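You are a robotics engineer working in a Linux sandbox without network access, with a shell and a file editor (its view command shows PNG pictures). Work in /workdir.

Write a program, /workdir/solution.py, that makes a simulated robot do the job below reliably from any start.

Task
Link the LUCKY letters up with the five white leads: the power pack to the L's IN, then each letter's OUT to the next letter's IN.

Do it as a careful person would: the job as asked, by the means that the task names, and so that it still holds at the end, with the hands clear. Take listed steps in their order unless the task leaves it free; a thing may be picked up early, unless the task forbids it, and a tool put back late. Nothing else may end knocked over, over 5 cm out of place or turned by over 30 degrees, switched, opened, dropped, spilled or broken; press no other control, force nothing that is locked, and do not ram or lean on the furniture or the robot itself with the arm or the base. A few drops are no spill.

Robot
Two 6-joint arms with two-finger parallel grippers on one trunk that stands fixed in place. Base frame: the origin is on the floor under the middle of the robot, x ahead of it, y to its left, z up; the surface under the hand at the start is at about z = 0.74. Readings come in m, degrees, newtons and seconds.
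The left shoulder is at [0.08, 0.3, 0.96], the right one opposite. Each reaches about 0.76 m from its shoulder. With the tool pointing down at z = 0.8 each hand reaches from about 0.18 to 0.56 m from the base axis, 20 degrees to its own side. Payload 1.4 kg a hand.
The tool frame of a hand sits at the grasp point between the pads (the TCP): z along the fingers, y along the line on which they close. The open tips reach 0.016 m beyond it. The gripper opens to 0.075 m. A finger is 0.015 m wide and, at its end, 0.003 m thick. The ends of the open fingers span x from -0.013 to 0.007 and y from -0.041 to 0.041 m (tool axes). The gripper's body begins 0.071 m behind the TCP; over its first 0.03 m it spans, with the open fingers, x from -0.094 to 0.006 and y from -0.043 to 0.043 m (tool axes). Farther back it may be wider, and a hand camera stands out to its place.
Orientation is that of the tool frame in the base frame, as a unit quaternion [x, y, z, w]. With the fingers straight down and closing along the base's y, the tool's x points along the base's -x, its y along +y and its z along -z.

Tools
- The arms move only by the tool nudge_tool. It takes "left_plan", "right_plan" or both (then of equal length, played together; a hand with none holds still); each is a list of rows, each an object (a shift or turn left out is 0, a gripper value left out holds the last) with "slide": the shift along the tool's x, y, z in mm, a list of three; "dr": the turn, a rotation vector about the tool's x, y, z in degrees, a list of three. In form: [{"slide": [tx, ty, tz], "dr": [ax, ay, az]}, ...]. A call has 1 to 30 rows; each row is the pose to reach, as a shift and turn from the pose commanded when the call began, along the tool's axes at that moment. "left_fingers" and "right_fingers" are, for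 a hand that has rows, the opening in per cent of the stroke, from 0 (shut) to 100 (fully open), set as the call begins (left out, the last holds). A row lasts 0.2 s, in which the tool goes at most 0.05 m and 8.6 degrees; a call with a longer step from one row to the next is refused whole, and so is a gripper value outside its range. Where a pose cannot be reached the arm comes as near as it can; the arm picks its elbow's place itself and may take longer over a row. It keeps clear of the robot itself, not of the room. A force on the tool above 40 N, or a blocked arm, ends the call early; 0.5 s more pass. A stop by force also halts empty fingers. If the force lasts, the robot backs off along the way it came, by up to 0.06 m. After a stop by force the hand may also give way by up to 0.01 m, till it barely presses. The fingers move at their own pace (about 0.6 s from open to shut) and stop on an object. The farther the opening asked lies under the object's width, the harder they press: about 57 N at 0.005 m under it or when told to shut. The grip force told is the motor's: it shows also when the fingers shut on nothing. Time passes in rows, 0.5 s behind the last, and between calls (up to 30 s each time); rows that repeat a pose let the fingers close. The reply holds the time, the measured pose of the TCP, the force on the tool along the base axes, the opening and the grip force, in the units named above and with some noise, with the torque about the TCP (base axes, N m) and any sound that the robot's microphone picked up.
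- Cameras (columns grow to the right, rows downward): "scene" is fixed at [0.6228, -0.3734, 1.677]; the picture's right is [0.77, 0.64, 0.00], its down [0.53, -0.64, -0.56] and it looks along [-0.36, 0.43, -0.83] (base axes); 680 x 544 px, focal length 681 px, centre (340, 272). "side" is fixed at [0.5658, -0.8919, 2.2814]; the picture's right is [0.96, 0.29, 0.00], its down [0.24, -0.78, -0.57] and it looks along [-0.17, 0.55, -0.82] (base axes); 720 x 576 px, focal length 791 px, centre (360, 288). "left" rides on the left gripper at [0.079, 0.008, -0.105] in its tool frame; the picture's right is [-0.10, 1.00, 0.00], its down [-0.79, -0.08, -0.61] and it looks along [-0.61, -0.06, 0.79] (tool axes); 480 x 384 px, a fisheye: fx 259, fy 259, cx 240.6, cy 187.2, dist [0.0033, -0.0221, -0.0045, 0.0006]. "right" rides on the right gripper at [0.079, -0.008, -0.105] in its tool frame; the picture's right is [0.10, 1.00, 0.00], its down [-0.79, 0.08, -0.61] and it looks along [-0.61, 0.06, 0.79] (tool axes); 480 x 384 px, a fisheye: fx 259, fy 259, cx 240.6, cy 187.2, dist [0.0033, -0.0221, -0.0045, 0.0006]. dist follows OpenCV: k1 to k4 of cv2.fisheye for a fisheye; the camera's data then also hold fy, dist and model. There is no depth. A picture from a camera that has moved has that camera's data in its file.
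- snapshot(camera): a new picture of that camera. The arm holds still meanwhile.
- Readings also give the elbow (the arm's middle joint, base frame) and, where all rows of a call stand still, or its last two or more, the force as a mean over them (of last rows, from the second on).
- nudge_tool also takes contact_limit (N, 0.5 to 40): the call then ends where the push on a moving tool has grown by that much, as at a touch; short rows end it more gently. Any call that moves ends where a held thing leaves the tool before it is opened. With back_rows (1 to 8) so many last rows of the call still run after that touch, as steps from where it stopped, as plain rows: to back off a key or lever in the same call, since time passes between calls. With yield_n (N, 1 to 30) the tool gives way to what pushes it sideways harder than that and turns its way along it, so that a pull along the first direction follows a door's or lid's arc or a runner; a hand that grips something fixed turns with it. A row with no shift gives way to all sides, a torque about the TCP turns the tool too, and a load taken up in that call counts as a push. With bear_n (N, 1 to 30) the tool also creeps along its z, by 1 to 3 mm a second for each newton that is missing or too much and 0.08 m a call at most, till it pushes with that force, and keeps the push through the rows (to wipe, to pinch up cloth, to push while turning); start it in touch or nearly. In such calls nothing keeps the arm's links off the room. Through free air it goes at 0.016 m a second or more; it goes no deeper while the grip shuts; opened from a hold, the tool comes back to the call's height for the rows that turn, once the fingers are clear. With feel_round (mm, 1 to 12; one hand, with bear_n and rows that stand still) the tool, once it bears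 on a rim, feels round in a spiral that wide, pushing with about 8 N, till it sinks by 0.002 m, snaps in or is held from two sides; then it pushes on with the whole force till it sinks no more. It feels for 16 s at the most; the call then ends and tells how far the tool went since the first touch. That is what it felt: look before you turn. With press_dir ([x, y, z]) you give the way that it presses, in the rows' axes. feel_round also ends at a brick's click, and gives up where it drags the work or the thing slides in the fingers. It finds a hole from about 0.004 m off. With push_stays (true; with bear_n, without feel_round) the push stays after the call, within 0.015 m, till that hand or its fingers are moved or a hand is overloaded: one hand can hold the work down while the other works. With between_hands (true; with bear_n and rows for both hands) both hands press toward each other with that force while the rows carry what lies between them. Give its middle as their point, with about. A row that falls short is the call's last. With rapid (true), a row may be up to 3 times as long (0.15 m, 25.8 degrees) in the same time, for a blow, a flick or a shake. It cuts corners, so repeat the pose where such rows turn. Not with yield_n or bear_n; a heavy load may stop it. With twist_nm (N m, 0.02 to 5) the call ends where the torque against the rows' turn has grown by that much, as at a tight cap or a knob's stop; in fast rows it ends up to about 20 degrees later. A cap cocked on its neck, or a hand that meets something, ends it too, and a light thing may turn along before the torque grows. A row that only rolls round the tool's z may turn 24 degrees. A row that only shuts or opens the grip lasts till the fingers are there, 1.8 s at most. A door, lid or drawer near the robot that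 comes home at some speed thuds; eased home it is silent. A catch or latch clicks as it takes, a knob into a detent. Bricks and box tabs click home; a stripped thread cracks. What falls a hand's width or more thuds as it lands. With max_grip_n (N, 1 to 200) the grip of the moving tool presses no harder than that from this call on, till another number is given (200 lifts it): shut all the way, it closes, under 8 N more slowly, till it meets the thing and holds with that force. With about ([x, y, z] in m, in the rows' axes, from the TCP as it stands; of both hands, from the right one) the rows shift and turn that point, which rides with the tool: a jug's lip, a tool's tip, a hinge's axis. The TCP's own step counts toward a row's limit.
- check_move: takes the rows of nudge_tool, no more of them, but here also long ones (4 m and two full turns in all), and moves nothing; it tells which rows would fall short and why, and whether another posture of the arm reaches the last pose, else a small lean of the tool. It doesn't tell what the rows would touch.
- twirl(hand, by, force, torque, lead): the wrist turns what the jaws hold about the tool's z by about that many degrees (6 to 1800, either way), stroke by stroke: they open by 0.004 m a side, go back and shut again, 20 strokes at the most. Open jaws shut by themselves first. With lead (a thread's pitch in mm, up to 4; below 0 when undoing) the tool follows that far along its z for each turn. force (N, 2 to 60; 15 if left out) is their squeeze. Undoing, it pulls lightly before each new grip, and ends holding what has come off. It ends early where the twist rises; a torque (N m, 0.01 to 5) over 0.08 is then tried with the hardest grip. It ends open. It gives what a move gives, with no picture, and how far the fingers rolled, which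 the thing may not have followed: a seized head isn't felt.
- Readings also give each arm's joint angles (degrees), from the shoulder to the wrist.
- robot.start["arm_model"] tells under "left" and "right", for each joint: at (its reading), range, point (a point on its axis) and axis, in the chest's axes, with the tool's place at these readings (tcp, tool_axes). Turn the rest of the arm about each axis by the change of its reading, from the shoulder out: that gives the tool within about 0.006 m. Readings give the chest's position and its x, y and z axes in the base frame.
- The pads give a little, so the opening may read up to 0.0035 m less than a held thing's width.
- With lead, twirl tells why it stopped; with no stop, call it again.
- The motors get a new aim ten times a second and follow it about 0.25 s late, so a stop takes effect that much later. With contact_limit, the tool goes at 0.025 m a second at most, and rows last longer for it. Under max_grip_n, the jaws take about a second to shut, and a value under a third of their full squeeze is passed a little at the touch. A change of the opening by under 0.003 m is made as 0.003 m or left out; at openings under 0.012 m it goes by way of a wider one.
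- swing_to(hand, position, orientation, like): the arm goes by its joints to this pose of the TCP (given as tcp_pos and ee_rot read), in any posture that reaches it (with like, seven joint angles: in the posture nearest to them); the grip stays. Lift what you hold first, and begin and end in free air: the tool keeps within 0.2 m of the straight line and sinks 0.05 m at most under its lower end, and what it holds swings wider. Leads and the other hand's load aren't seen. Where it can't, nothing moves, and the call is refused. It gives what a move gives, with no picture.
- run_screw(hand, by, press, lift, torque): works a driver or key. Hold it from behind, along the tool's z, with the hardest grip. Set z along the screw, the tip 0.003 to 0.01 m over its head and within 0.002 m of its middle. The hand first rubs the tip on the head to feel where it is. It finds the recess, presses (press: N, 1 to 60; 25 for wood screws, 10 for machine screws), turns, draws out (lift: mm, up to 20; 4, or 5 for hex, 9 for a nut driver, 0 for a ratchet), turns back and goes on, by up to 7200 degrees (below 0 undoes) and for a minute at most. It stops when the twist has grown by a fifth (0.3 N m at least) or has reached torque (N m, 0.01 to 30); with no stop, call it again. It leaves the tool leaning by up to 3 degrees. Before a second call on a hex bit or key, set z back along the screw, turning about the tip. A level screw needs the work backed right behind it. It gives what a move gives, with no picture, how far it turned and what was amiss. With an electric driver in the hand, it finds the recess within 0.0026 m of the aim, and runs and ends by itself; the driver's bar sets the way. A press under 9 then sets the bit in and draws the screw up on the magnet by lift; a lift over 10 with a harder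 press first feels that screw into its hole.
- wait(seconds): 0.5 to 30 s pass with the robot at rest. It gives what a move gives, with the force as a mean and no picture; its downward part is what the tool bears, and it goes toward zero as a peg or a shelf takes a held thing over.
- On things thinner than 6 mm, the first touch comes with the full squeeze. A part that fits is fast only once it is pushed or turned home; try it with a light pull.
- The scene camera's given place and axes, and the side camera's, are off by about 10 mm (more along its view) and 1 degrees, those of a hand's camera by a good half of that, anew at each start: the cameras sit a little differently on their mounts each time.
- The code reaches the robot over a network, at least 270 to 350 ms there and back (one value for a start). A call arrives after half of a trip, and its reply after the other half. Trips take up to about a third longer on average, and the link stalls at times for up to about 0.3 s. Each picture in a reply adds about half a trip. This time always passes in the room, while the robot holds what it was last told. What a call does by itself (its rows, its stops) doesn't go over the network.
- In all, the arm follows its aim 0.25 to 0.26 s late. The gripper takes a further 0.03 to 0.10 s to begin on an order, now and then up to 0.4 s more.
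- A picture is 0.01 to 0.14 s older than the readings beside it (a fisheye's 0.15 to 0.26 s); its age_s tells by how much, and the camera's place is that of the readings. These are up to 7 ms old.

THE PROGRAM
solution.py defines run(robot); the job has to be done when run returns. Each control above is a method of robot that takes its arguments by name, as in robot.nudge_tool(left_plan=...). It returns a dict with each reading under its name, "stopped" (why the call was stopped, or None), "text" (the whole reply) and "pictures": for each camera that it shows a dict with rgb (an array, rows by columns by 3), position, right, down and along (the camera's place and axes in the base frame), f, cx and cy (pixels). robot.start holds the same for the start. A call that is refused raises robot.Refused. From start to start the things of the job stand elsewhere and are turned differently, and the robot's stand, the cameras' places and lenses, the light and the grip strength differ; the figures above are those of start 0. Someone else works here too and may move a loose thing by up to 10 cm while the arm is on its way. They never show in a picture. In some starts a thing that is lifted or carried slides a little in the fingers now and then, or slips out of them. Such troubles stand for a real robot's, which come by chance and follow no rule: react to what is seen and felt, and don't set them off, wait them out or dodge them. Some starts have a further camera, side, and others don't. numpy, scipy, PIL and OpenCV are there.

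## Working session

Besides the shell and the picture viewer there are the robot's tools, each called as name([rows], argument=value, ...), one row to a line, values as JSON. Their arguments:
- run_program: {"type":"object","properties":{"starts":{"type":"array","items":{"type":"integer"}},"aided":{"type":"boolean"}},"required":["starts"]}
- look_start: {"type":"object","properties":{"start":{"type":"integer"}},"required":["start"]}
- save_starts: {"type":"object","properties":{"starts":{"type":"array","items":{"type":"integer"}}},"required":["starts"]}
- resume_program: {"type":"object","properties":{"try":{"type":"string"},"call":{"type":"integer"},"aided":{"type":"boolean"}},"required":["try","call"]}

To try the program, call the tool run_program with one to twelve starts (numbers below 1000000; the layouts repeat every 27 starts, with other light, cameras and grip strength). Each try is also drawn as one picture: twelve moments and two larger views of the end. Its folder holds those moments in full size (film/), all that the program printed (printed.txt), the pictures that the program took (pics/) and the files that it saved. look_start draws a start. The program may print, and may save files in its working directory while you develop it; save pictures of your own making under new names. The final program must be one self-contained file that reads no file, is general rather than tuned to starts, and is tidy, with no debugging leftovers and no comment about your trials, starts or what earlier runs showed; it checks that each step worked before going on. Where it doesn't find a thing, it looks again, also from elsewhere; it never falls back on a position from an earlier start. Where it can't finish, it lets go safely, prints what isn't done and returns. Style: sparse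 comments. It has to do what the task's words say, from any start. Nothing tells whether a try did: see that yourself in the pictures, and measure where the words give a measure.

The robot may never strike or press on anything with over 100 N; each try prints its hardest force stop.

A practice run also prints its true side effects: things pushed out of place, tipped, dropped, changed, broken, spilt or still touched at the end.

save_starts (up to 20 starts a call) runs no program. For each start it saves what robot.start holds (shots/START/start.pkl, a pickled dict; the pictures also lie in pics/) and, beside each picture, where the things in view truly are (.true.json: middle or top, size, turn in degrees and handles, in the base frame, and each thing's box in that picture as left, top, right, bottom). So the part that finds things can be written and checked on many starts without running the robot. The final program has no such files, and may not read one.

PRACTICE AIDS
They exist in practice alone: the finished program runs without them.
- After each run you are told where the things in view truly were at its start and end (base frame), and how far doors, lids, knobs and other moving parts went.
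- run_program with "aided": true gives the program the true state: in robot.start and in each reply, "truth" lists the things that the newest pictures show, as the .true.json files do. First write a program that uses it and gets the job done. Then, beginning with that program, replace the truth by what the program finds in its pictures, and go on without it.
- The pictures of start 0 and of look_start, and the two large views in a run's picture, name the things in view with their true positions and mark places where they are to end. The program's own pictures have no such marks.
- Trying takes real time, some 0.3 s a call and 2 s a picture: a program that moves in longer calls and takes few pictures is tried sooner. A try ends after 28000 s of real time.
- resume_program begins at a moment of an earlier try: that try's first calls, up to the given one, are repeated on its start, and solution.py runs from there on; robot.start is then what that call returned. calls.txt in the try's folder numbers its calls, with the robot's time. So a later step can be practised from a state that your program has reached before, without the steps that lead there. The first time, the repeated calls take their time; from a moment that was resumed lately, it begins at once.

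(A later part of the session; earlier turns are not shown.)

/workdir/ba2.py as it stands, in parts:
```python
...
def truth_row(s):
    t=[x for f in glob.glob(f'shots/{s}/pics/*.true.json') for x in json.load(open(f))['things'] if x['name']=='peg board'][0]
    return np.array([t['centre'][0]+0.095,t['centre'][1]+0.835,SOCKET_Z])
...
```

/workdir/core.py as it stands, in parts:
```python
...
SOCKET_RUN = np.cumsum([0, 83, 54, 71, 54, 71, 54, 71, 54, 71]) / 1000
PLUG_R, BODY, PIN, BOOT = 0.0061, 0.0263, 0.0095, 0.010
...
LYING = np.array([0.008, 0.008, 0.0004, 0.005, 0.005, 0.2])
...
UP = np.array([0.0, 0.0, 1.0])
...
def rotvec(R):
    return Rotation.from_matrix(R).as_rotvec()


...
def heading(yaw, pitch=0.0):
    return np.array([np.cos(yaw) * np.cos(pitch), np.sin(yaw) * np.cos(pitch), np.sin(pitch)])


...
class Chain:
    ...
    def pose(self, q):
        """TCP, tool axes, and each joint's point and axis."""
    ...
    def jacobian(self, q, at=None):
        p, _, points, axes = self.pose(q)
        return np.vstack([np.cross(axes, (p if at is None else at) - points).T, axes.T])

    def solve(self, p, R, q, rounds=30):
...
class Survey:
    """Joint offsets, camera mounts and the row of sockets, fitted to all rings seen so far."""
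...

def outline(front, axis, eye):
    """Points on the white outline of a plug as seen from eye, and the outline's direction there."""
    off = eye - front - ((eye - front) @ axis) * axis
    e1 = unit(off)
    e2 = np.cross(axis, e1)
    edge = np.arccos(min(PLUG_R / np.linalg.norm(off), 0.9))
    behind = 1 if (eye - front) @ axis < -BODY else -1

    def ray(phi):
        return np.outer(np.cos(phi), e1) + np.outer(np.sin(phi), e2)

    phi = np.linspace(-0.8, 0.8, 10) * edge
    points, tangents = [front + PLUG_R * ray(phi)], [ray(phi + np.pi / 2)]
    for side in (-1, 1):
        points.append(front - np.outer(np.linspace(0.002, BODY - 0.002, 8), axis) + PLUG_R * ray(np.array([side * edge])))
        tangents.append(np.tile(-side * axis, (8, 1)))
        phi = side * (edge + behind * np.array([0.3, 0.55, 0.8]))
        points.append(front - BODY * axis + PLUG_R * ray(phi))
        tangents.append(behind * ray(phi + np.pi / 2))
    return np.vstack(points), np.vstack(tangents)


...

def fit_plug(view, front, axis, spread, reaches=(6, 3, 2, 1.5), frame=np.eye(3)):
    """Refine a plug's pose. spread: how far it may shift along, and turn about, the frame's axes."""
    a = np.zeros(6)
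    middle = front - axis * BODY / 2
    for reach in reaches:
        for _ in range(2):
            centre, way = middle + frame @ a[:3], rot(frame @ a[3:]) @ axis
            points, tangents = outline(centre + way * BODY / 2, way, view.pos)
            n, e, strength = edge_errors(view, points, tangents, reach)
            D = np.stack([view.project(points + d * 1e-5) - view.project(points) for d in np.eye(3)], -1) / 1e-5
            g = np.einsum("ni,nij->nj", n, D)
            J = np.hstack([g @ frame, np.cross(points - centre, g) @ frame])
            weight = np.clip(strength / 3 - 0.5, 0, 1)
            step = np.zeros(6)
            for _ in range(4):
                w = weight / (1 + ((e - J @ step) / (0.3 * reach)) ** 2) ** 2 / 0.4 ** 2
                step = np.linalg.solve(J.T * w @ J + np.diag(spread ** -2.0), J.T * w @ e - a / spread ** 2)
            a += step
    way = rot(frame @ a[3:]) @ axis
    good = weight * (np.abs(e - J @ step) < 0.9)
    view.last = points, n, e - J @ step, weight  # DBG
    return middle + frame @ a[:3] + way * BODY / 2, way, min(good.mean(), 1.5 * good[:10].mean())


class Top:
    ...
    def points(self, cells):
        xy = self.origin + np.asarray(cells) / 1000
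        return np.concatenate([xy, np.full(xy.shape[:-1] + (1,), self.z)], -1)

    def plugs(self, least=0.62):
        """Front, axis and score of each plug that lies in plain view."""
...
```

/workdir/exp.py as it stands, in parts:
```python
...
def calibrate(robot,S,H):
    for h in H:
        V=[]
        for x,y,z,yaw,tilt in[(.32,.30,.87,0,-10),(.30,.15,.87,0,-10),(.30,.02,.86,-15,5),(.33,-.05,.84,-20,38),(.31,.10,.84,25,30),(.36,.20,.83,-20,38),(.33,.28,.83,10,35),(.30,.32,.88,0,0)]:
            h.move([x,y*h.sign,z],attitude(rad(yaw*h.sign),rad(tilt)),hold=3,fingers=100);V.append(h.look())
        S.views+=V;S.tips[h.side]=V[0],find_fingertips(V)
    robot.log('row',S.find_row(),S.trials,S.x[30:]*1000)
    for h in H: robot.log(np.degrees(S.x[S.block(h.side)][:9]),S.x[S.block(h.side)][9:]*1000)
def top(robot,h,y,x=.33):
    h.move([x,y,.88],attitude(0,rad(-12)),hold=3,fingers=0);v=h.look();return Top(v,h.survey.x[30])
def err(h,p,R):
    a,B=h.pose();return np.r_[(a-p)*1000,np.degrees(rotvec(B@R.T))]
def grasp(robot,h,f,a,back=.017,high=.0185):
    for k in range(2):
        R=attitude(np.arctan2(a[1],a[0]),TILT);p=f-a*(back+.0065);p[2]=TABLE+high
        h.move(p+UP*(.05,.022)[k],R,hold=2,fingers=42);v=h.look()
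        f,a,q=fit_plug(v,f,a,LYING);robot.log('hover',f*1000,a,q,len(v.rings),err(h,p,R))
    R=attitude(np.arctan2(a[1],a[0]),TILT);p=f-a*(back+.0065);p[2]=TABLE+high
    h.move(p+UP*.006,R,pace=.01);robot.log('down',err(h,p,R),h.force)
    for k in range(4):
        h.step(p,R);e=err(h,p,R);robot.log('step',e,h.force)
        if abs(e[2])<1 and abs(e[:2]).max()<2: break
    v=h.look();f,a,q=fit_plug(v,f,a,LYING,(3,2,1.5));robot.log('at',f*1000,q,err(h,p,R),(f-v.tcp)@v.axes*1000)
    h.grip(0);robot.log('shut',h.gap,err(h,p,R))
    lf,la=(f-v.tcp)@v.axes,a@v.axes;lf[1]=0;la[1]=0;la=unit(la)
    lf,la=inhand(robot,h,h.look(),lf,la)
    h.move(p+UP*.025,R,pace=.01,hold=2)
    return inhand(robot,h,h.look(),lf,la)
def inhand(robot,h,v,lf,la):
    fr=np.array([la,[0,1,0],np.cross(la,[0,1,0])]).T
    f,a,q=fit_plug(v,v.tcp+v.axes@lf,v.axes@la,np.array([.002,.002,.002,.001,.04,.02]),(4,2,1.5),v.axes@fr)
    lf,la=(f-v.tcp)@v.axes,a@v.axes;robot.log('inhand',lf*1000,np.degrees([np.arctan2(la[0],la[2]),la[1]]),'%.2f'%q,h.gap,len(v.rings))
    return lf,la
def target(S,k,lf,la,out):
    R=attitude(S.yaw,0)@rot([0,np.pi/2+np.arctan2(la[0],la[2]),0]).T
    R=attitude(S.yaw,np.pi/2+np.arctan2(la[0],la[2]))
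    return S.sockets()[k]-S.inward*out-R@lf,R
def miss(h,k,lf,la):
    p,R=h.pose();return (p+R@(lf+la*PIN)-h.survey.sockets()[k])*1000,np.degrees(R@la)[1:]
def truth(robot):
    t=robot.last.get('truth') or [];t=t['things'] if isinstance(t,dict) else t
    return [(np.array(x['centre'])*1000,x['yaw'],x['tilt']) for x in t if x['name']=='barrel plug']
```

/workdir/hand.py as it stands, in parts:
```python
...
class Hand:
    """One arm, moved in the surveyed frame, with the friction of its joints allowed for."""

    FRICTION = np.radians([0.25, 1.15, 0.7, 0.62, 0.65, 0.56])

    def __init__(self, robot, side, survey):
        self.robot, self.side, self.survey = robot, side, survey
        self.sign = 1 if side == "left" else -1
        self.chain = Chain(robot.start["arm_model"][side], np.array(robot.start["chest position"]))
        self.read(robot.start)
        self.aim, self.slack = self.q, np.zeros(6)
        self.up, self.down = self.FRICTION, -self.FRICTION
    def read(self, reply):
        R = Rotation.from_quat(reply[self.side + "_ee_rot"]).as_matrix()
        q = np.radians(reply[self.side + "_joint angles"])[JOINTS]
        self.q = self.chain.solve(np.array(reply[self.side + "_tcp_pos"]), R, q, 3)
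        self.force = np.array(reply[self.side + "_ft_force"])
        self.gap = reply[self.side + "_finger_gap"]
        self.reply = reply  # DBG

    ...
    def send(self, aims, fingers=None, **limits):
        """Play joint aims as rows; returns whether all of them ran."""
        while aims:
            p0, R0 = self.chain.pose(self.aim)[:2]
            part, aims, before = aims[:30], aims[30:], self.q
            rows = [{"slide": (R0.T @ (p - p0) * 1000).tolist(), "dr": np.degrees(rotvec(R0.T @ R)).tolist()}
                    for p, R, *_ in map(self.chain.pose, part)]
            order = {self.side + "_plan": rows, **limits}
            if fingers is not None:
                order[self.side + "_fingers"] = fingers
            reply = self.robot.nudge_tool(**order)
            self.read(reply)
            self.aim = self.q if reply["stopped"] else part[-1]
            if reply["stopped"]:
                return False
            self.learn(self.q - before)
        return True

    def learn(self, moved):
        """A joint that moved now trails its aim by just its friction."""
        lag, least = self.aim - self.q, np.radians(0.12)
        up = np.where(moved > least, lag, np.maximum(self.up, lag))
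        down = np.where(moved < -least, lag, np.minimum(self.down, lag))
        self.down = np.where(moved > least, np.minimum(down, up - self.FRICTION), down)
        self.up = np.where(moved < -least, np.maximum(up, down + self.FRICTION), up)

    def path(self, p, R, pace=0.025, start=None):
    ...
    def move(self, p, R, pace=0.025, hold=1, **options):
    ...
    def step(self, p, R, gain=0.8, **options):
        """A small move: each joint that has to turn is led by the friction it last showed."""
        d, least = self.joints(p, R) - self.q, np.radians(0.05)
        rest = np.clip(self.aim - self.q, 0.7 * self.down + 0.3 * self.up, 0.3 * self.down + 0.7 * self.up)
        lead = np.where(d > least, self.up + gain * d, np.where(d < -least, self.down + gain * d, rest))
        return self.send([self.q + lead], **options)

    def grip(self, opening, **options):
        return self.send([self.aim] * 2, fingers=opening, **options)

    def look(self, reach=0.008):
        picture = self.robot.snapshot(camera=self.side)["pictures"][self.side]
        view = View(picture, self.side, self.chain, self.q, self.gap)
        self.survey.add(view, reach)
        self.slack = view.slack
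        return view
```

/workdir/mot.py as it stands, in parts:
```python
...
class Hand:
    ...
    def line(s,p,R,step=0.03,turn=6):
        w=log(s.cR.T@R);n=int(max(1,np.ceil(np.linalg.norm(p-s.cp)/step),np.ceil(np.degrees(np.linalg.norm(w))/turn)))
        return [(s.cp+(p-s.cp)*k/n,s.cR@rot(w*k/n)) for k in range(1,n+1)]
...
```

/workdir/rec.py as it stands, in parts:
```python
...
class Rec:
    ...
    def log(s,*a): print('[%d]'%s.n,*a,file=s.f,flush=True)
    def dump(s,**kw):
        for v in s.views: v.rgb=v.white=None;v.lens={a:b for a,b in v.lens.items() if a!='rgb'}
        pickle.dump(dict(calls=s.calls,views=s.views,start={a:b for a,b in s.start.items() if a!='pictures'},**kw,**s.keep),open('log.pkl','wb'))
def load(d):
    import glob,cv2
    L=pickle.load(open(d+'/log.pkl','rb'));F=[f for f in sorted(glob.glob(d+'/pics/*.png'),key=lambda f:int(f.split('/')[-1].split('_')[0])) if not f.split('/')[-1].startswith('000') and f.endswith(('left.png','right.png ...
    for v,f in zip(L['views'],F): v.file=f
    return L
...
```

View /workdir/v/a.png

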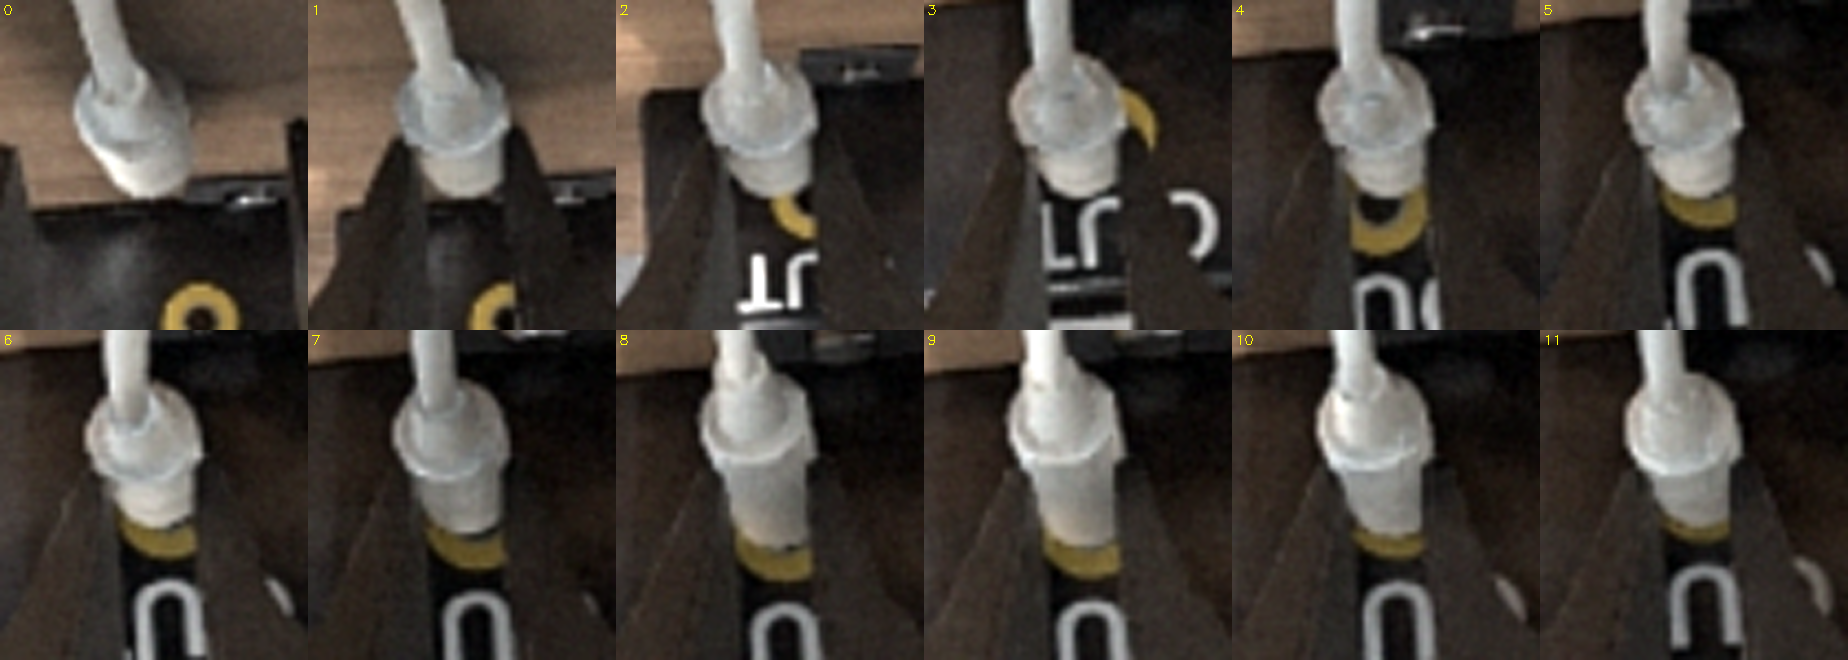

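```bash
cd /workdir && python3 - <<'E'
s=open('hand.py').read()
s=s.replace('''        while aims:
''','''        aims = [q for a, b in zip([self.aim] + aims, aims) for q in self.between(a, b)]
        while aims:
''')
s=s.replace('''    def learn(''','''    def between(self, a, b):
        (p0, R0), (p1, R1) = self.chain.pose(a)[:2], self.chain.pose(b)[:2]
        n = 1 + int(max(np.linalg.norm(p1 - p0) / 0.044, np.linalg.norm(rotvec(R0.T @ R1)) / np.radians(7.6)))
        return [a + (b - a) * k / n for k in range(1, n + 1)]

    def learn(''')
s=s.replace("    FRICTION =","    STIFFNESS = np.array([80.0, 80, 80, 10, 10, 10])\n    FRICTION =")
open('hand.py','w').write(s)
s=open('core.py').read()
s=s.replace("def outline(front, axis, eye):","def outline(front, axis, eye, held):")
s=s.replace("phi = np.linspace(-0.8, 0.8, 10) * edge","phi = np.linspace(-1, 1, 10) * edge * (0.5 if held else 0.8)")
s=s.replace('''        points.append(front - np.outer(np.linspace(0.002, BODY - 0.002, 8), axis) + PLUG_R * ray(np.array([side * edge])))
        tangents.append(np.tile(-side * axis, (8, 1)))
        phi = side * (edge + behind * np.array([0.3, 0.55, 0.8]))
''','''        back = BODY - np.linspace(0.001, 0.003, 2) if held else np.linspace(0.002, BODY - 0.002, 8)
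        points.append(front - np.outer(back, axis) + PLUG_R * ray(np.array([side * edge])))
        tangents.append(np.tile(-side * axis, (len(back), 1)))
        phi = side * (edge + behind * (np.linspace(0.12, 1.1, 8) if held else np.linspace(0.3, 0.8, 3)))
''')
s=s.replace("reaches=(6, 3, 2, 1.5), frame=np.eye(3)):","reaches=(6, 3, 2, 1.5), frame=np.eye(3), held=False):").replace("way, view.pos)","way, view.pos, held)")
open('core.py','w').write(s)
s=open('exp.py').read()
s=s.replace("np.array([.002,.002,.002,.001,.04,.02]),(4,2,1.5),v.axes@fr)","np.array([.0001,.002,.002,.001,.04,.01]),(4,2,1.5),v.axes@fr,True)").replace("high=.0185","high=.015")
s=s.replace("    v=h.look();f,a,q=fit_plug(v,f,a,LYING,(3,2,1.5))","""    if touch:
        for k in range(5):
            p=p-UP*.001;h.step(p,R);h.look();robot.log('touch',p[2]*1000,err(h,p,R),h.force)
        p=h.pose()[0];h.send([h.q]*2)
    v=h.look();f,a,q=fit_plug(v,f,a,LYING,(3,2,1.5))""").replace("high=.015)","high=.015,touch=False)")
open('exp.py','w').write(s)
E
cat > solution.py <<'E'
import sys; sys.path.insert(0,'/workdir')
from exp import *
from rec import Rec
def run(robot):
    robot=Rec(robot);S=Survey();H=[Hand(robot,s,S) for s in('left','right')];h=H[0]
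    try:
        calibrate(robot,S,H)
        P=sorted(top(robot,h,S.x[31]-.06,.37).plugs(),key=lambda p:-p[0][1]);robot.log([p[0] for p in P])
        lf,la=grasp(robot,h,*P[0][:2],back=.013,high=.017,touch=True)
        p,R=target(S,0,lf,la,PIN+.025);h.move(p+UP*.01,R,hold=2);lf,la=inhand(robot,h,h.look(),lf,la)
        p,R=target(S,0,lf,la,PIN+.008);h.move(p,R,pace=.01)
        for out in(.007,.005,.003,.002,.001,0,-.001):
            v=h.look();lf,la=inhand(robot,h,v,lf,la);robot.log('  miss',*miss(h,0,lf,la),h.force,truth(robot)[0])
            h.step(*target(S,0,lf,la,PIN+out))
        base=h.aim;J=h.chain.jacobian(h.q,h.pose()[0]+h.pose()[1]@(lf+la*PIN));q0=h.q;d=np.linalg.solve(J,np.r_[S.inward,0,0,0])
        for F in list(range(2,30,2))+[20,10,0]:
            v=h.look();lf,la=inhand(robot,h,v,lf,la);robot.log('  push',F,*miss(h,0,lf,la),h.force,np.degrees(h.q-q0),truth(robot)[0],[l for l in h.reply['text'].split('\n') if 'sound' in l.lower() or 'click' in l])
            adv=(h.chain.pose(h.q)[0]-h.chain.pose(q0)[0])@S.inward
            if not h.send([base+d*adv+J[:3].T@S.inward*F/h.STIFFNESS]*2): break
        h.send([h.q]*2);h.look();h.grip(40);h.look();p,R=h.pose();h.move(p+[-.02,0,.05],R);h.look();robot.log(truth(robot))
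        top(robot,h,S.x[31]-.06,.37);robot.log(truth(robot))
    finally: robot.dump(S=S)
E
```

```text
(no output)
```

run_program(starts=[0], aided=true)

```text
start 0: the program ran to its end; ended at 134 s after 107 calls; force stops 1, the hardest at 40 N; side effects: none; picture: runs/009_start0/film.png
truly, at the start (base frame, m): link lead middle [0.304, 0.309, 0.743]; barrel plug middle [0.384, 0.342, 0.746], turned -83.0 degrees; barrel plug middle [0.389, 0.294, 0.746], turned -83.0 degrees; link lead middle [0.292, 0.221, 0.743]; barrel plug middle [0.377, 0.212, 0.746], turned -112.0 degrees; barrel plug middle [0.36, 0.168, 0.746], turned -112.0 degrees; link lead middle [0.24, 0.073, 0.743]; barrel plug middle [0.325, 0.088, 0.746], turned -96.0 degrees; barrel plug middle [0.32, 0.04, 0.746], turned -96.0 degrees; link lead middle [0.254, -0.11, 0.743]; barrel plug middle [0.312, -0.046, 0.746], turned -58.0 degrees; barrel plug middle [0.337, -0.086, 0.746], turned -58.0 degrees; link lead middle [0.249, -0.217, 0.743]; barrel plug middle [0.32, -0.169, 0.746], turned -72.0 degrees; barrel plug middle [0.335, -0.214, 0.746], turned -72.0 degrees; peg board middle [0.375, -0.475, 0.856], turned 0.0 degrees
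truly, at the end (base frame, m): link lead middle [0.361, 0.355, 0.749]; barrel plug middle [0.461, 0.355, 0.766], turned -90.0 degrees; barrel plug middle [0.403, 0.285, 0.746], turned -120.0 degrees; link lead middle [0.292, 0.221, 0.743]; barrel plug middle [0.377, 0.212, 0.746], turned -112.0 degrees; barrel plug middle [0.36, 0.168, 0.746], turned -112.0 degrees; link lead middle [0.24, 0.073, 0.743]; barrel plug middle [0.325, 0.088, 0.746], turned -96.0 degrees; barrel plug middle [0.32, 0.04, 0.746], turned -96.0 degrees; link lead middle [0.254, -0.11, 0.743]; barrel plug middle [0.312, -0.046, 0.746], turned -58.0 degrees; barrel plug middle [0.337, -0.086, 0.746], turned -58.0 degrees; link lead middle [0.249, -0.217, 0.743]; barrel plug middle [0.32, -0.169, 0.746], turned -72.0 degrees; barrel plug middle [0.335, -0.214, 0.746], turned -72.0 degrees; peg board middle [0.375, -0.475, 0.856], turned 0.0 degrees
```

```bash
cd /workdir && tail -n +5 runs/009_start0/out.txt | sed 's/array//g' | cut -c1-230
```

```text
[36] hover [385.02 347.51 746.12] [ 0.99  0.12 -0.  ] 0.96875 5 [-5.12 -3.93 44.99 -0.55  1.44 -0.8 ]
[38] hover [383.76 347.35 746.21] [ 0.99  0.11 -0.  ] 0.9375 5 [-8.49 -1.16 16.17 -0.26  1.6  -0.1 ]
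[39] down [-1.49 -0.4   3.08 -0.08  0.73 -0.07] [-2.4 -1.7  4.7]
[40] step [-3.42 -0.4  -0.19 -0.12  0.58  0.04] [1.4 0.3 3.8]
[41] step [ 2.09 -0.21  1.54  0.08 -0.29 -0.  ] [-2.5 -0.1  4.2]
[42] step [ 1.    0.73  0.63 -0.04 -0.39 -0.04] [ 0.4 -2.3  4.7]
[44] touch 756.0 [-1.7   0.23 -1.31 -0.21  0.31  0.05] [-2.3 -0.1  3.8]
[46] touch 755.0 [-0.63  0.54 -0.2  -0.09  0.21  0.18] [-1.9  0.2  5. ]
[48] touch 754.0 [ 1.69  1.33  2.1   0.01 -0.46  0.13] [-2.1  0.2  3.6]
[50] touch 753.0 [-0.3   0.7   0.12 -0.11  0.04  0.2 ] [-1.5 -0.5  4.6]
[52] touch 752.0 [-0.    1.22  1.01  0.14 -0.13  0.29] [-2.7  0.3  8.9]
[54] at [385.16 347.33 745.78] 0.8991448 [-0.07 -0.01 -0.01  0.05 -0.09  0.31] [-9.23 -1.51 20.01]
[55] shut 0.0111 [ 0.24  0.39  0.19  0.16 -0.19  0.35]
[56] inhand [-9.21  0.17 20.03] [-43.2  -0.2] 0.84 0.0111 4
[58] inhand [-9.02  0.02 20.2 ] [-43.98  -0.26] 1.00 0.0111 4
[60] inhand [-9.01  0.23 20.2 ] [-44.06  -0.18] 0.88 0.0111 3
[62] inhand [-9.49  0.03 19.73] [-43.98  -0.28] 1.00 0.0111 3
[62]   miss [-10.28   2.58  -3.46] [ 0.09 -0.7 ] [-4.2  0.4  2.5] (([442., 358., 762.]), -89.0, 90)
[64] inhand [-9.46  0.12 19.75] [-43.86  -0.21] 1.00 0.0111 3
[64]   miss [-7.4  -0.99 -1.84] [ 0.07 -0.51] [ 0.1  1.  -3.8] (([445., 354., 764.]), -90.0, 90)
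[66] inhand [-9.07  0.43 20.12] [-43.87  -0.22] 1.00 0.0111 3
[66]   miss [-6.85 -0.87 -1.78] [-0.03 -0.37] [-1.2  0.1 -3.4] (([445., 354., 764.]), -90.0, 90)
[68] inhand [-9.14  0.04 20.03] [-44.03  -0.23] 1.00 0.0111 3
[68]   miss [-6.03 -1.2  -1.3 ] [-0.41 -0.21] [-3.1 -0.4 -0.3] (([446., 354., 764.]), -90.0, 90)
[70] inhand [-9.06  0.17 20.1 ] [-43.43  -0.11] 0.93 0.0111 3
[70]   miss [-1.08 -0.17  1.34] [-0.2  -0.27] [-3.8  0.6  1.3] (([451., 355., 767.]), -90.0, 90)
[72] inhand [-8.72 -0.06 20.41] [-43.46  -0.12] 0.97 0.0111 3
[72]   miss [-1.56 -0.76  0.65] [-0.08 -0.07] [0.6 0.7 3.9] (([450., 354., 767.]), -90.0, 91)
[74] inhand [-9.17  0.58 19.97] [-43.49   0.01] 0.97 0.0111 3
[74]   miss [-0.63  0.12  0.51] [0.06 0.05] [-3.2 -1.1  3.6] (([452., 355., 766.]), -90.0, 91)
[76] inhand [-9.09  0.25 20.04] [-43.53   0.06] 0.97 0.0111 3
[76]   push 2 [-0.03  0.12  0.22] [0.19 0.15] [-5.4 -0.3  4.5] [0. 0. 0. 0. 0. 0.] (([452., 355., 766.]), -90.0, 91) []
[78] inhand [-9.05  0.32 20.08] [-43.61   0.05] 1.00 0.0111 3
[78]   push 4 [0.59 0.11 0.19] [0.18 0.12] [-6.  -0.2  2.2] [ 0.04 -0.02 -0.27  0.31 -0.08  0.07] (([452., 355., 766.]), -90.0, 91) []
[80] inhand [-9.02  0.19 20.09] [-43.44  -0.02] 0.97 0.0111 3
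[80]   push 6 [ 2.28 -0.07  0.15] [0.08 0.17] [-8.5 -1.6  3.4] [ 0.17  0.23 -0.47 -0.02 -0.05  0.1 ] (([454., 355., 766.]), -90.0, 91) []
[82] inhand [-9.02  0.43 20.08] [-43.39  -0.02] 0.97 0.0111 3
[82]   push 8 [ 3.24 -0.09  0.1 ] [0.08 0.09] [-12.7  -0.7   4.5] [ 0.26  0.27 -0.77  0.14 -0.1   0.22] (([455., 355., 766.]), -90.0, 91) []
[84] inhand [-8.99  0.43 20.09] [-43.57   0.09] 0.97 0.0111 3
[84]   push 10 [ 4.33 -0.42  0.12] [0.01 0.23] [-15.7  -1.6   5.8] [ 0.27  0.38 -1.1   0.37 -0.24  0.17] (([455., 355., 766.]), -90.0, 91) []
[86] inhand [-9.01  0.24 20.07] [-43.51   0.13] 0.97 0.0111 3
[86]   push 12 [ 4.82 -0.36  0.07] [0.1  0.23] [-17.7  -1.    5.3] [ 0.29  0.43 -1.19  0.26 -0.25  0.21] (([456., 355., 766.]), -90.0, 91) []
[88] inhand [-9.08  0.46 20.  ] [-43.66   0.05] 0.97 0.0111 3
[88]   push 14 [ 5.35 -0.44  0.05] [-0.04  0.28] [-20.6  -0.7   6.1] [ 0.32  0.45 -1.44  0.5  -0.32  0.28] (([456., 355., 766.]), -90.0, 91) []
[90] inhand [-9.03  0.33 20.04] [-43.69   0.07] 0.97 0.0111 3
[90]   push 16 [ 5.74 -0.43  0.1 ] [-0.09  0.44] [-23.7  -1.4   5.4] [ 0.28  0.47 -1.46  0.31 -0.53  0.22] (([457., 355., 766.]), -90.0, 91) []
[92] inhand [-9.2   0.37 19.86] [-43.58   0.24] 0.97 0.0111 3
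[92]   push 18 [ 6.24 -0.39  0.08] [0.09 0.35] [-24.7  -2.3   3.5] [ 0.33  0.55 -1.6   0.21 -0.52  0.28] (([457., 355., 766.]), -90.0, 91) []
[94] inhand [-9.08  0.46 19.97] [-43.53   0.28] 0.93 0.0111 2
[94]   push 20 [10.28 -0.43  0.14] [0.15 0.5 ] [-26.7  -1.    5.5] [ 0.5   1.   -2.39  0.27 -0.41  0.44] (([461., 355., 766.]), -90.0, 91) []
[96] inhand [-9.26  0.75 19.8 ] [-43.67   0.19] 0.90 0.0111 2
[96]   push 22 [10.78 -0.67  0.09] [0.02 0.58] [-33.8  -1.9   9.5] [ 0.59  1.09 -2.57  0.35 -0.34  0.49] (([461., 355., 766.]), -90.0, 91) []
[98] inhand [-9.12  0.36 19.91] [-43.81   0.1 ] 0.97 0.0111 2
[98]   push 24 [11.26 -1.05  0.07] [-0.21  0.65] [-36.9  -3.   10.7] [ 0.54  1.07 -2.79  0.62 -0.53  0.41] (([461., 355., 766.]), -90.0, 91) []
[99] STOP stopped in row 2 (left hand): the force on the tool passed its limit at 40 N (the readings are from after the stop); the commanded pose is now the measured one
[105] [(([461., 355., 766.]), -90.0, 91), (([403., 285., 746.]), -120.0, 90), (([377., 212., 746.]), -112.0, 90), (([360., 168., 746.]), -112.0, 90), (([325.,  88., 746.]), -96.0, 90), (([320.,  40., 746.]), -96.0, 90), (([312., -
[107] [(([461., 355., 766.]), -90.0, 91), (([403., 285., 746.]), -120.0, 90), (([377., 212., 746.]), -112.0, 90), (([360., 168., 746.]), -112.0, 90), (([325.,  88., 746.]), -96.0, 90), (([320.,  40., 746.]), -96.0, 90), (([312., -
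```

```bash
cd /workdir && cat > t8.py <<'E'
import json,glob,numpy as np,cv2
from core import *
np.set_printoptions(suppress=True,linewidth=200,precision=0)
M=np.full((7*230,4*480,3),255,np.uint8)
for s in range(27):
    T={}
    for f in glob.glob(f'shots/{s}/pics/*.true.json'):
        for x in json.load(open(f))['things']: T[(x['name'],tuple(x['centre']))]=x
    T=list(T.values());pb=[x for x in T if x['name']=='peg board'][0]['centre'];sx,sy=pb[0]+.1,pb[1]+.83
    o=np.array([(s%4)*480,(s//4)*230]);c=lambda p:tuple((o+[(0.45-p[1])*500,(0.6-p[0])*500]).astype(int))
    for k,r in enumerate(SOCKET_RUN): cv2.circle(M,c((sx,sy-r)),3,(0,0,255) if k//2%2 else (255,0,0),-1)
    cv2.line(M,c((.5,0)),c((.2,0)),(200,200,200));cv2.putText(M,str(s),tuple(o+[5,20]),0,.6,(0,0,0))
    for x in T:
        if x['name']=='link lead': cv2.polylines(M,[np.array([c(p) for p in x['corners']])],False,(0,140,0),1)
        if x['name']=='barrel plug':
            a=heading(np.radians(x['yaw']+90))[:2];p=np.array(x['centre'][:2]);cv2.line(M,c(p-a*.02),c(p+a*.02),(0,0,0),3)
    P=sorted([x['centre'] for x in T if x['name']=='barrel plug'],key=lambda p:-p[1])
    if len(P)==10: P=np.array(P);print(s,(sy-SOCKET_RUN-P[:,1])*1000,(sx-.018-P[:,0])*1000)
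cv2.imwrite('v/a.png',M)
E
python3 t8.py
```

```text
0 [ 13. -22.   6. -21.   5. -18.  14. -17.  12. -14.] [ 73.  68.  80.  97. 132. 137. 145. 120. 137. 122.]
1 [ 23. -12.  32.   8.  16.  -8. -24. -48. -16. -42.] [130. 126. 118. 131.  58.  52.  58.  49. 135. 118.]
2 [ -7. -44. -16. -44.  -6. -30.  -3. -26.  -7. -32.] [128. 141. 114.  92.  89.  97. 112. 112.  93.  79.]
3 [ -40.  -77.  -16.  -47.  -91. -114.  -51.  -75.  -42.  -68.] [ 69.  53.  96. 122.  41.  48.  44.  53. 178. 162.]
4 [ 25. -13.  40.  11.  35.   9.  13. -12.  -4. -30.] [147. 163.  97.  75. 126. 110.  30.  45.  41.  24.]
5 [ 32.  -4.   7. -18.  17. -16.  10. -15.  18. -11.] [112. 119. 100. 114.  64.  94.  68.  57.  81.  59.]
6 [ 72.  27. -12. -36.  -9. -32. -26. -51.  13. -13.] [204. 175.  97. 106. 129. 137.  67.  81. 149. 134.]
7 [ 33.  -9.  25.   2. -32. -59.   4. -27. -69. -93.] [ 32.   8.  50.  53. 123. 105. 108. 133.  69.  77.]
8 [ 27.  -8. -22. -46.  22.  -1.  13. -10. -28. -51.] [167. 164. 110. 104. 107. 112.   6.   8.  45.  36.]
9 [  41.    2.   33.   10.   36.  -35.  -48. -112.   26.   -5.] [ 33.  15. 111. 116. 143.  29.  54. 145.  89.  63.]
10 [-10. -47. -37. -68.   6. -18. -19. -42. -47. -75.] [ 95.  89.  65.  91. 103. 107.  46.  51.  72.  52.]
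11 [ 11. -26. -10. -35.  -4. -29.  29.   6.  10. -14.] [155. 143.  63.  76.  67.  51.  95.  92.  78.  83.]
12 [ 27. -13.  36.  12.   6. -22.  26.  -6.  30.   1.] [153. 132. 139. 151. 120.  98. 139. 112.  82. 106.]
13 [  9. -26.  -3. -33.  -8. -34.  35.   7.  34.   5.] [140. 140. 116. 141.  72.  87.  57.  37.  62.  84.]
14 [ 14. -25.  20.  -5.   7. -18.  41.  17.  60.  36.] [ 44.  25. 145. 133.  68.  83.  92. 104.  80.  86.]
15 [-33. -69.  22. -10.  14.  -9.  -3. -35. -42. -67.] [ 59.  69. 133. 104.  27.  29. 109. 136. 144. 157.]
16 [ 13. -22.   1. -29.  34.  11.  17.  -6. -18. -48.] [149. 156. 158. 133.  86.  87.  98. 100. 151. 125.]
17 [67. 29. 99. 76. 34. 10. 41. 18. 24.  1.] [171. 155. 164. 151.  40.  50. 112. 112.  76.  79.]
18 [ 45.   9.  29.  -2.  43.  18.  25.   2.   9. -22.] [110. 120. 138. 163.  69.  55.  68.  62. 129. 156.]
19 [ 28.  -9.  -7. -35. -43. -67. -43. -67.  -8. -32.] [ 46.  31.  74.  53. 106.  99. 134. 122. 109. 102.]
20 [-38. -73.   9. -22.  19.  -5.  -0. -11.   2. -26.] [ 53.  54.  36.  10. 142. 137.  96.  80.  66.  88.]
21 [ 51.   9.   6. -17.   1. -23.  41.  17.  36.  12.] [107. 132.  37.  43.  55.  50. 124. 115.  65.  73.]
22 [ 49.  14.  20.  -9.   3. -26. -22. -48. -27. -51.] [107. 112.   7.  31.  91.  67.  46.  30.  61.  71.]
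23 [  40.    3.   11.  -12.  -54.  -81.   -1.  -51.  -79. -132.] [ 47.  58. 155. 163.  60.  42. 132.  50. 144.  33.]
24 [-25. -60. -18. -48.  29.   2. -14. -38.   6. -22.] [ 65.  70.  59.  83.  50.  32.  98. 108. 136. 156.]
25 [  8. -28. -11. -44.   9. -15. -58. -82. -10. -34.] [145. 135.  70.  99. 143. 133.  57.  67. 101. 110.]
26 [ 10. -32.   8. -20.  28.   2. -37. -65.  22.  -6.] [161. 152.  78.  98.  59.  43. 147. 127.  26.   3.]
```

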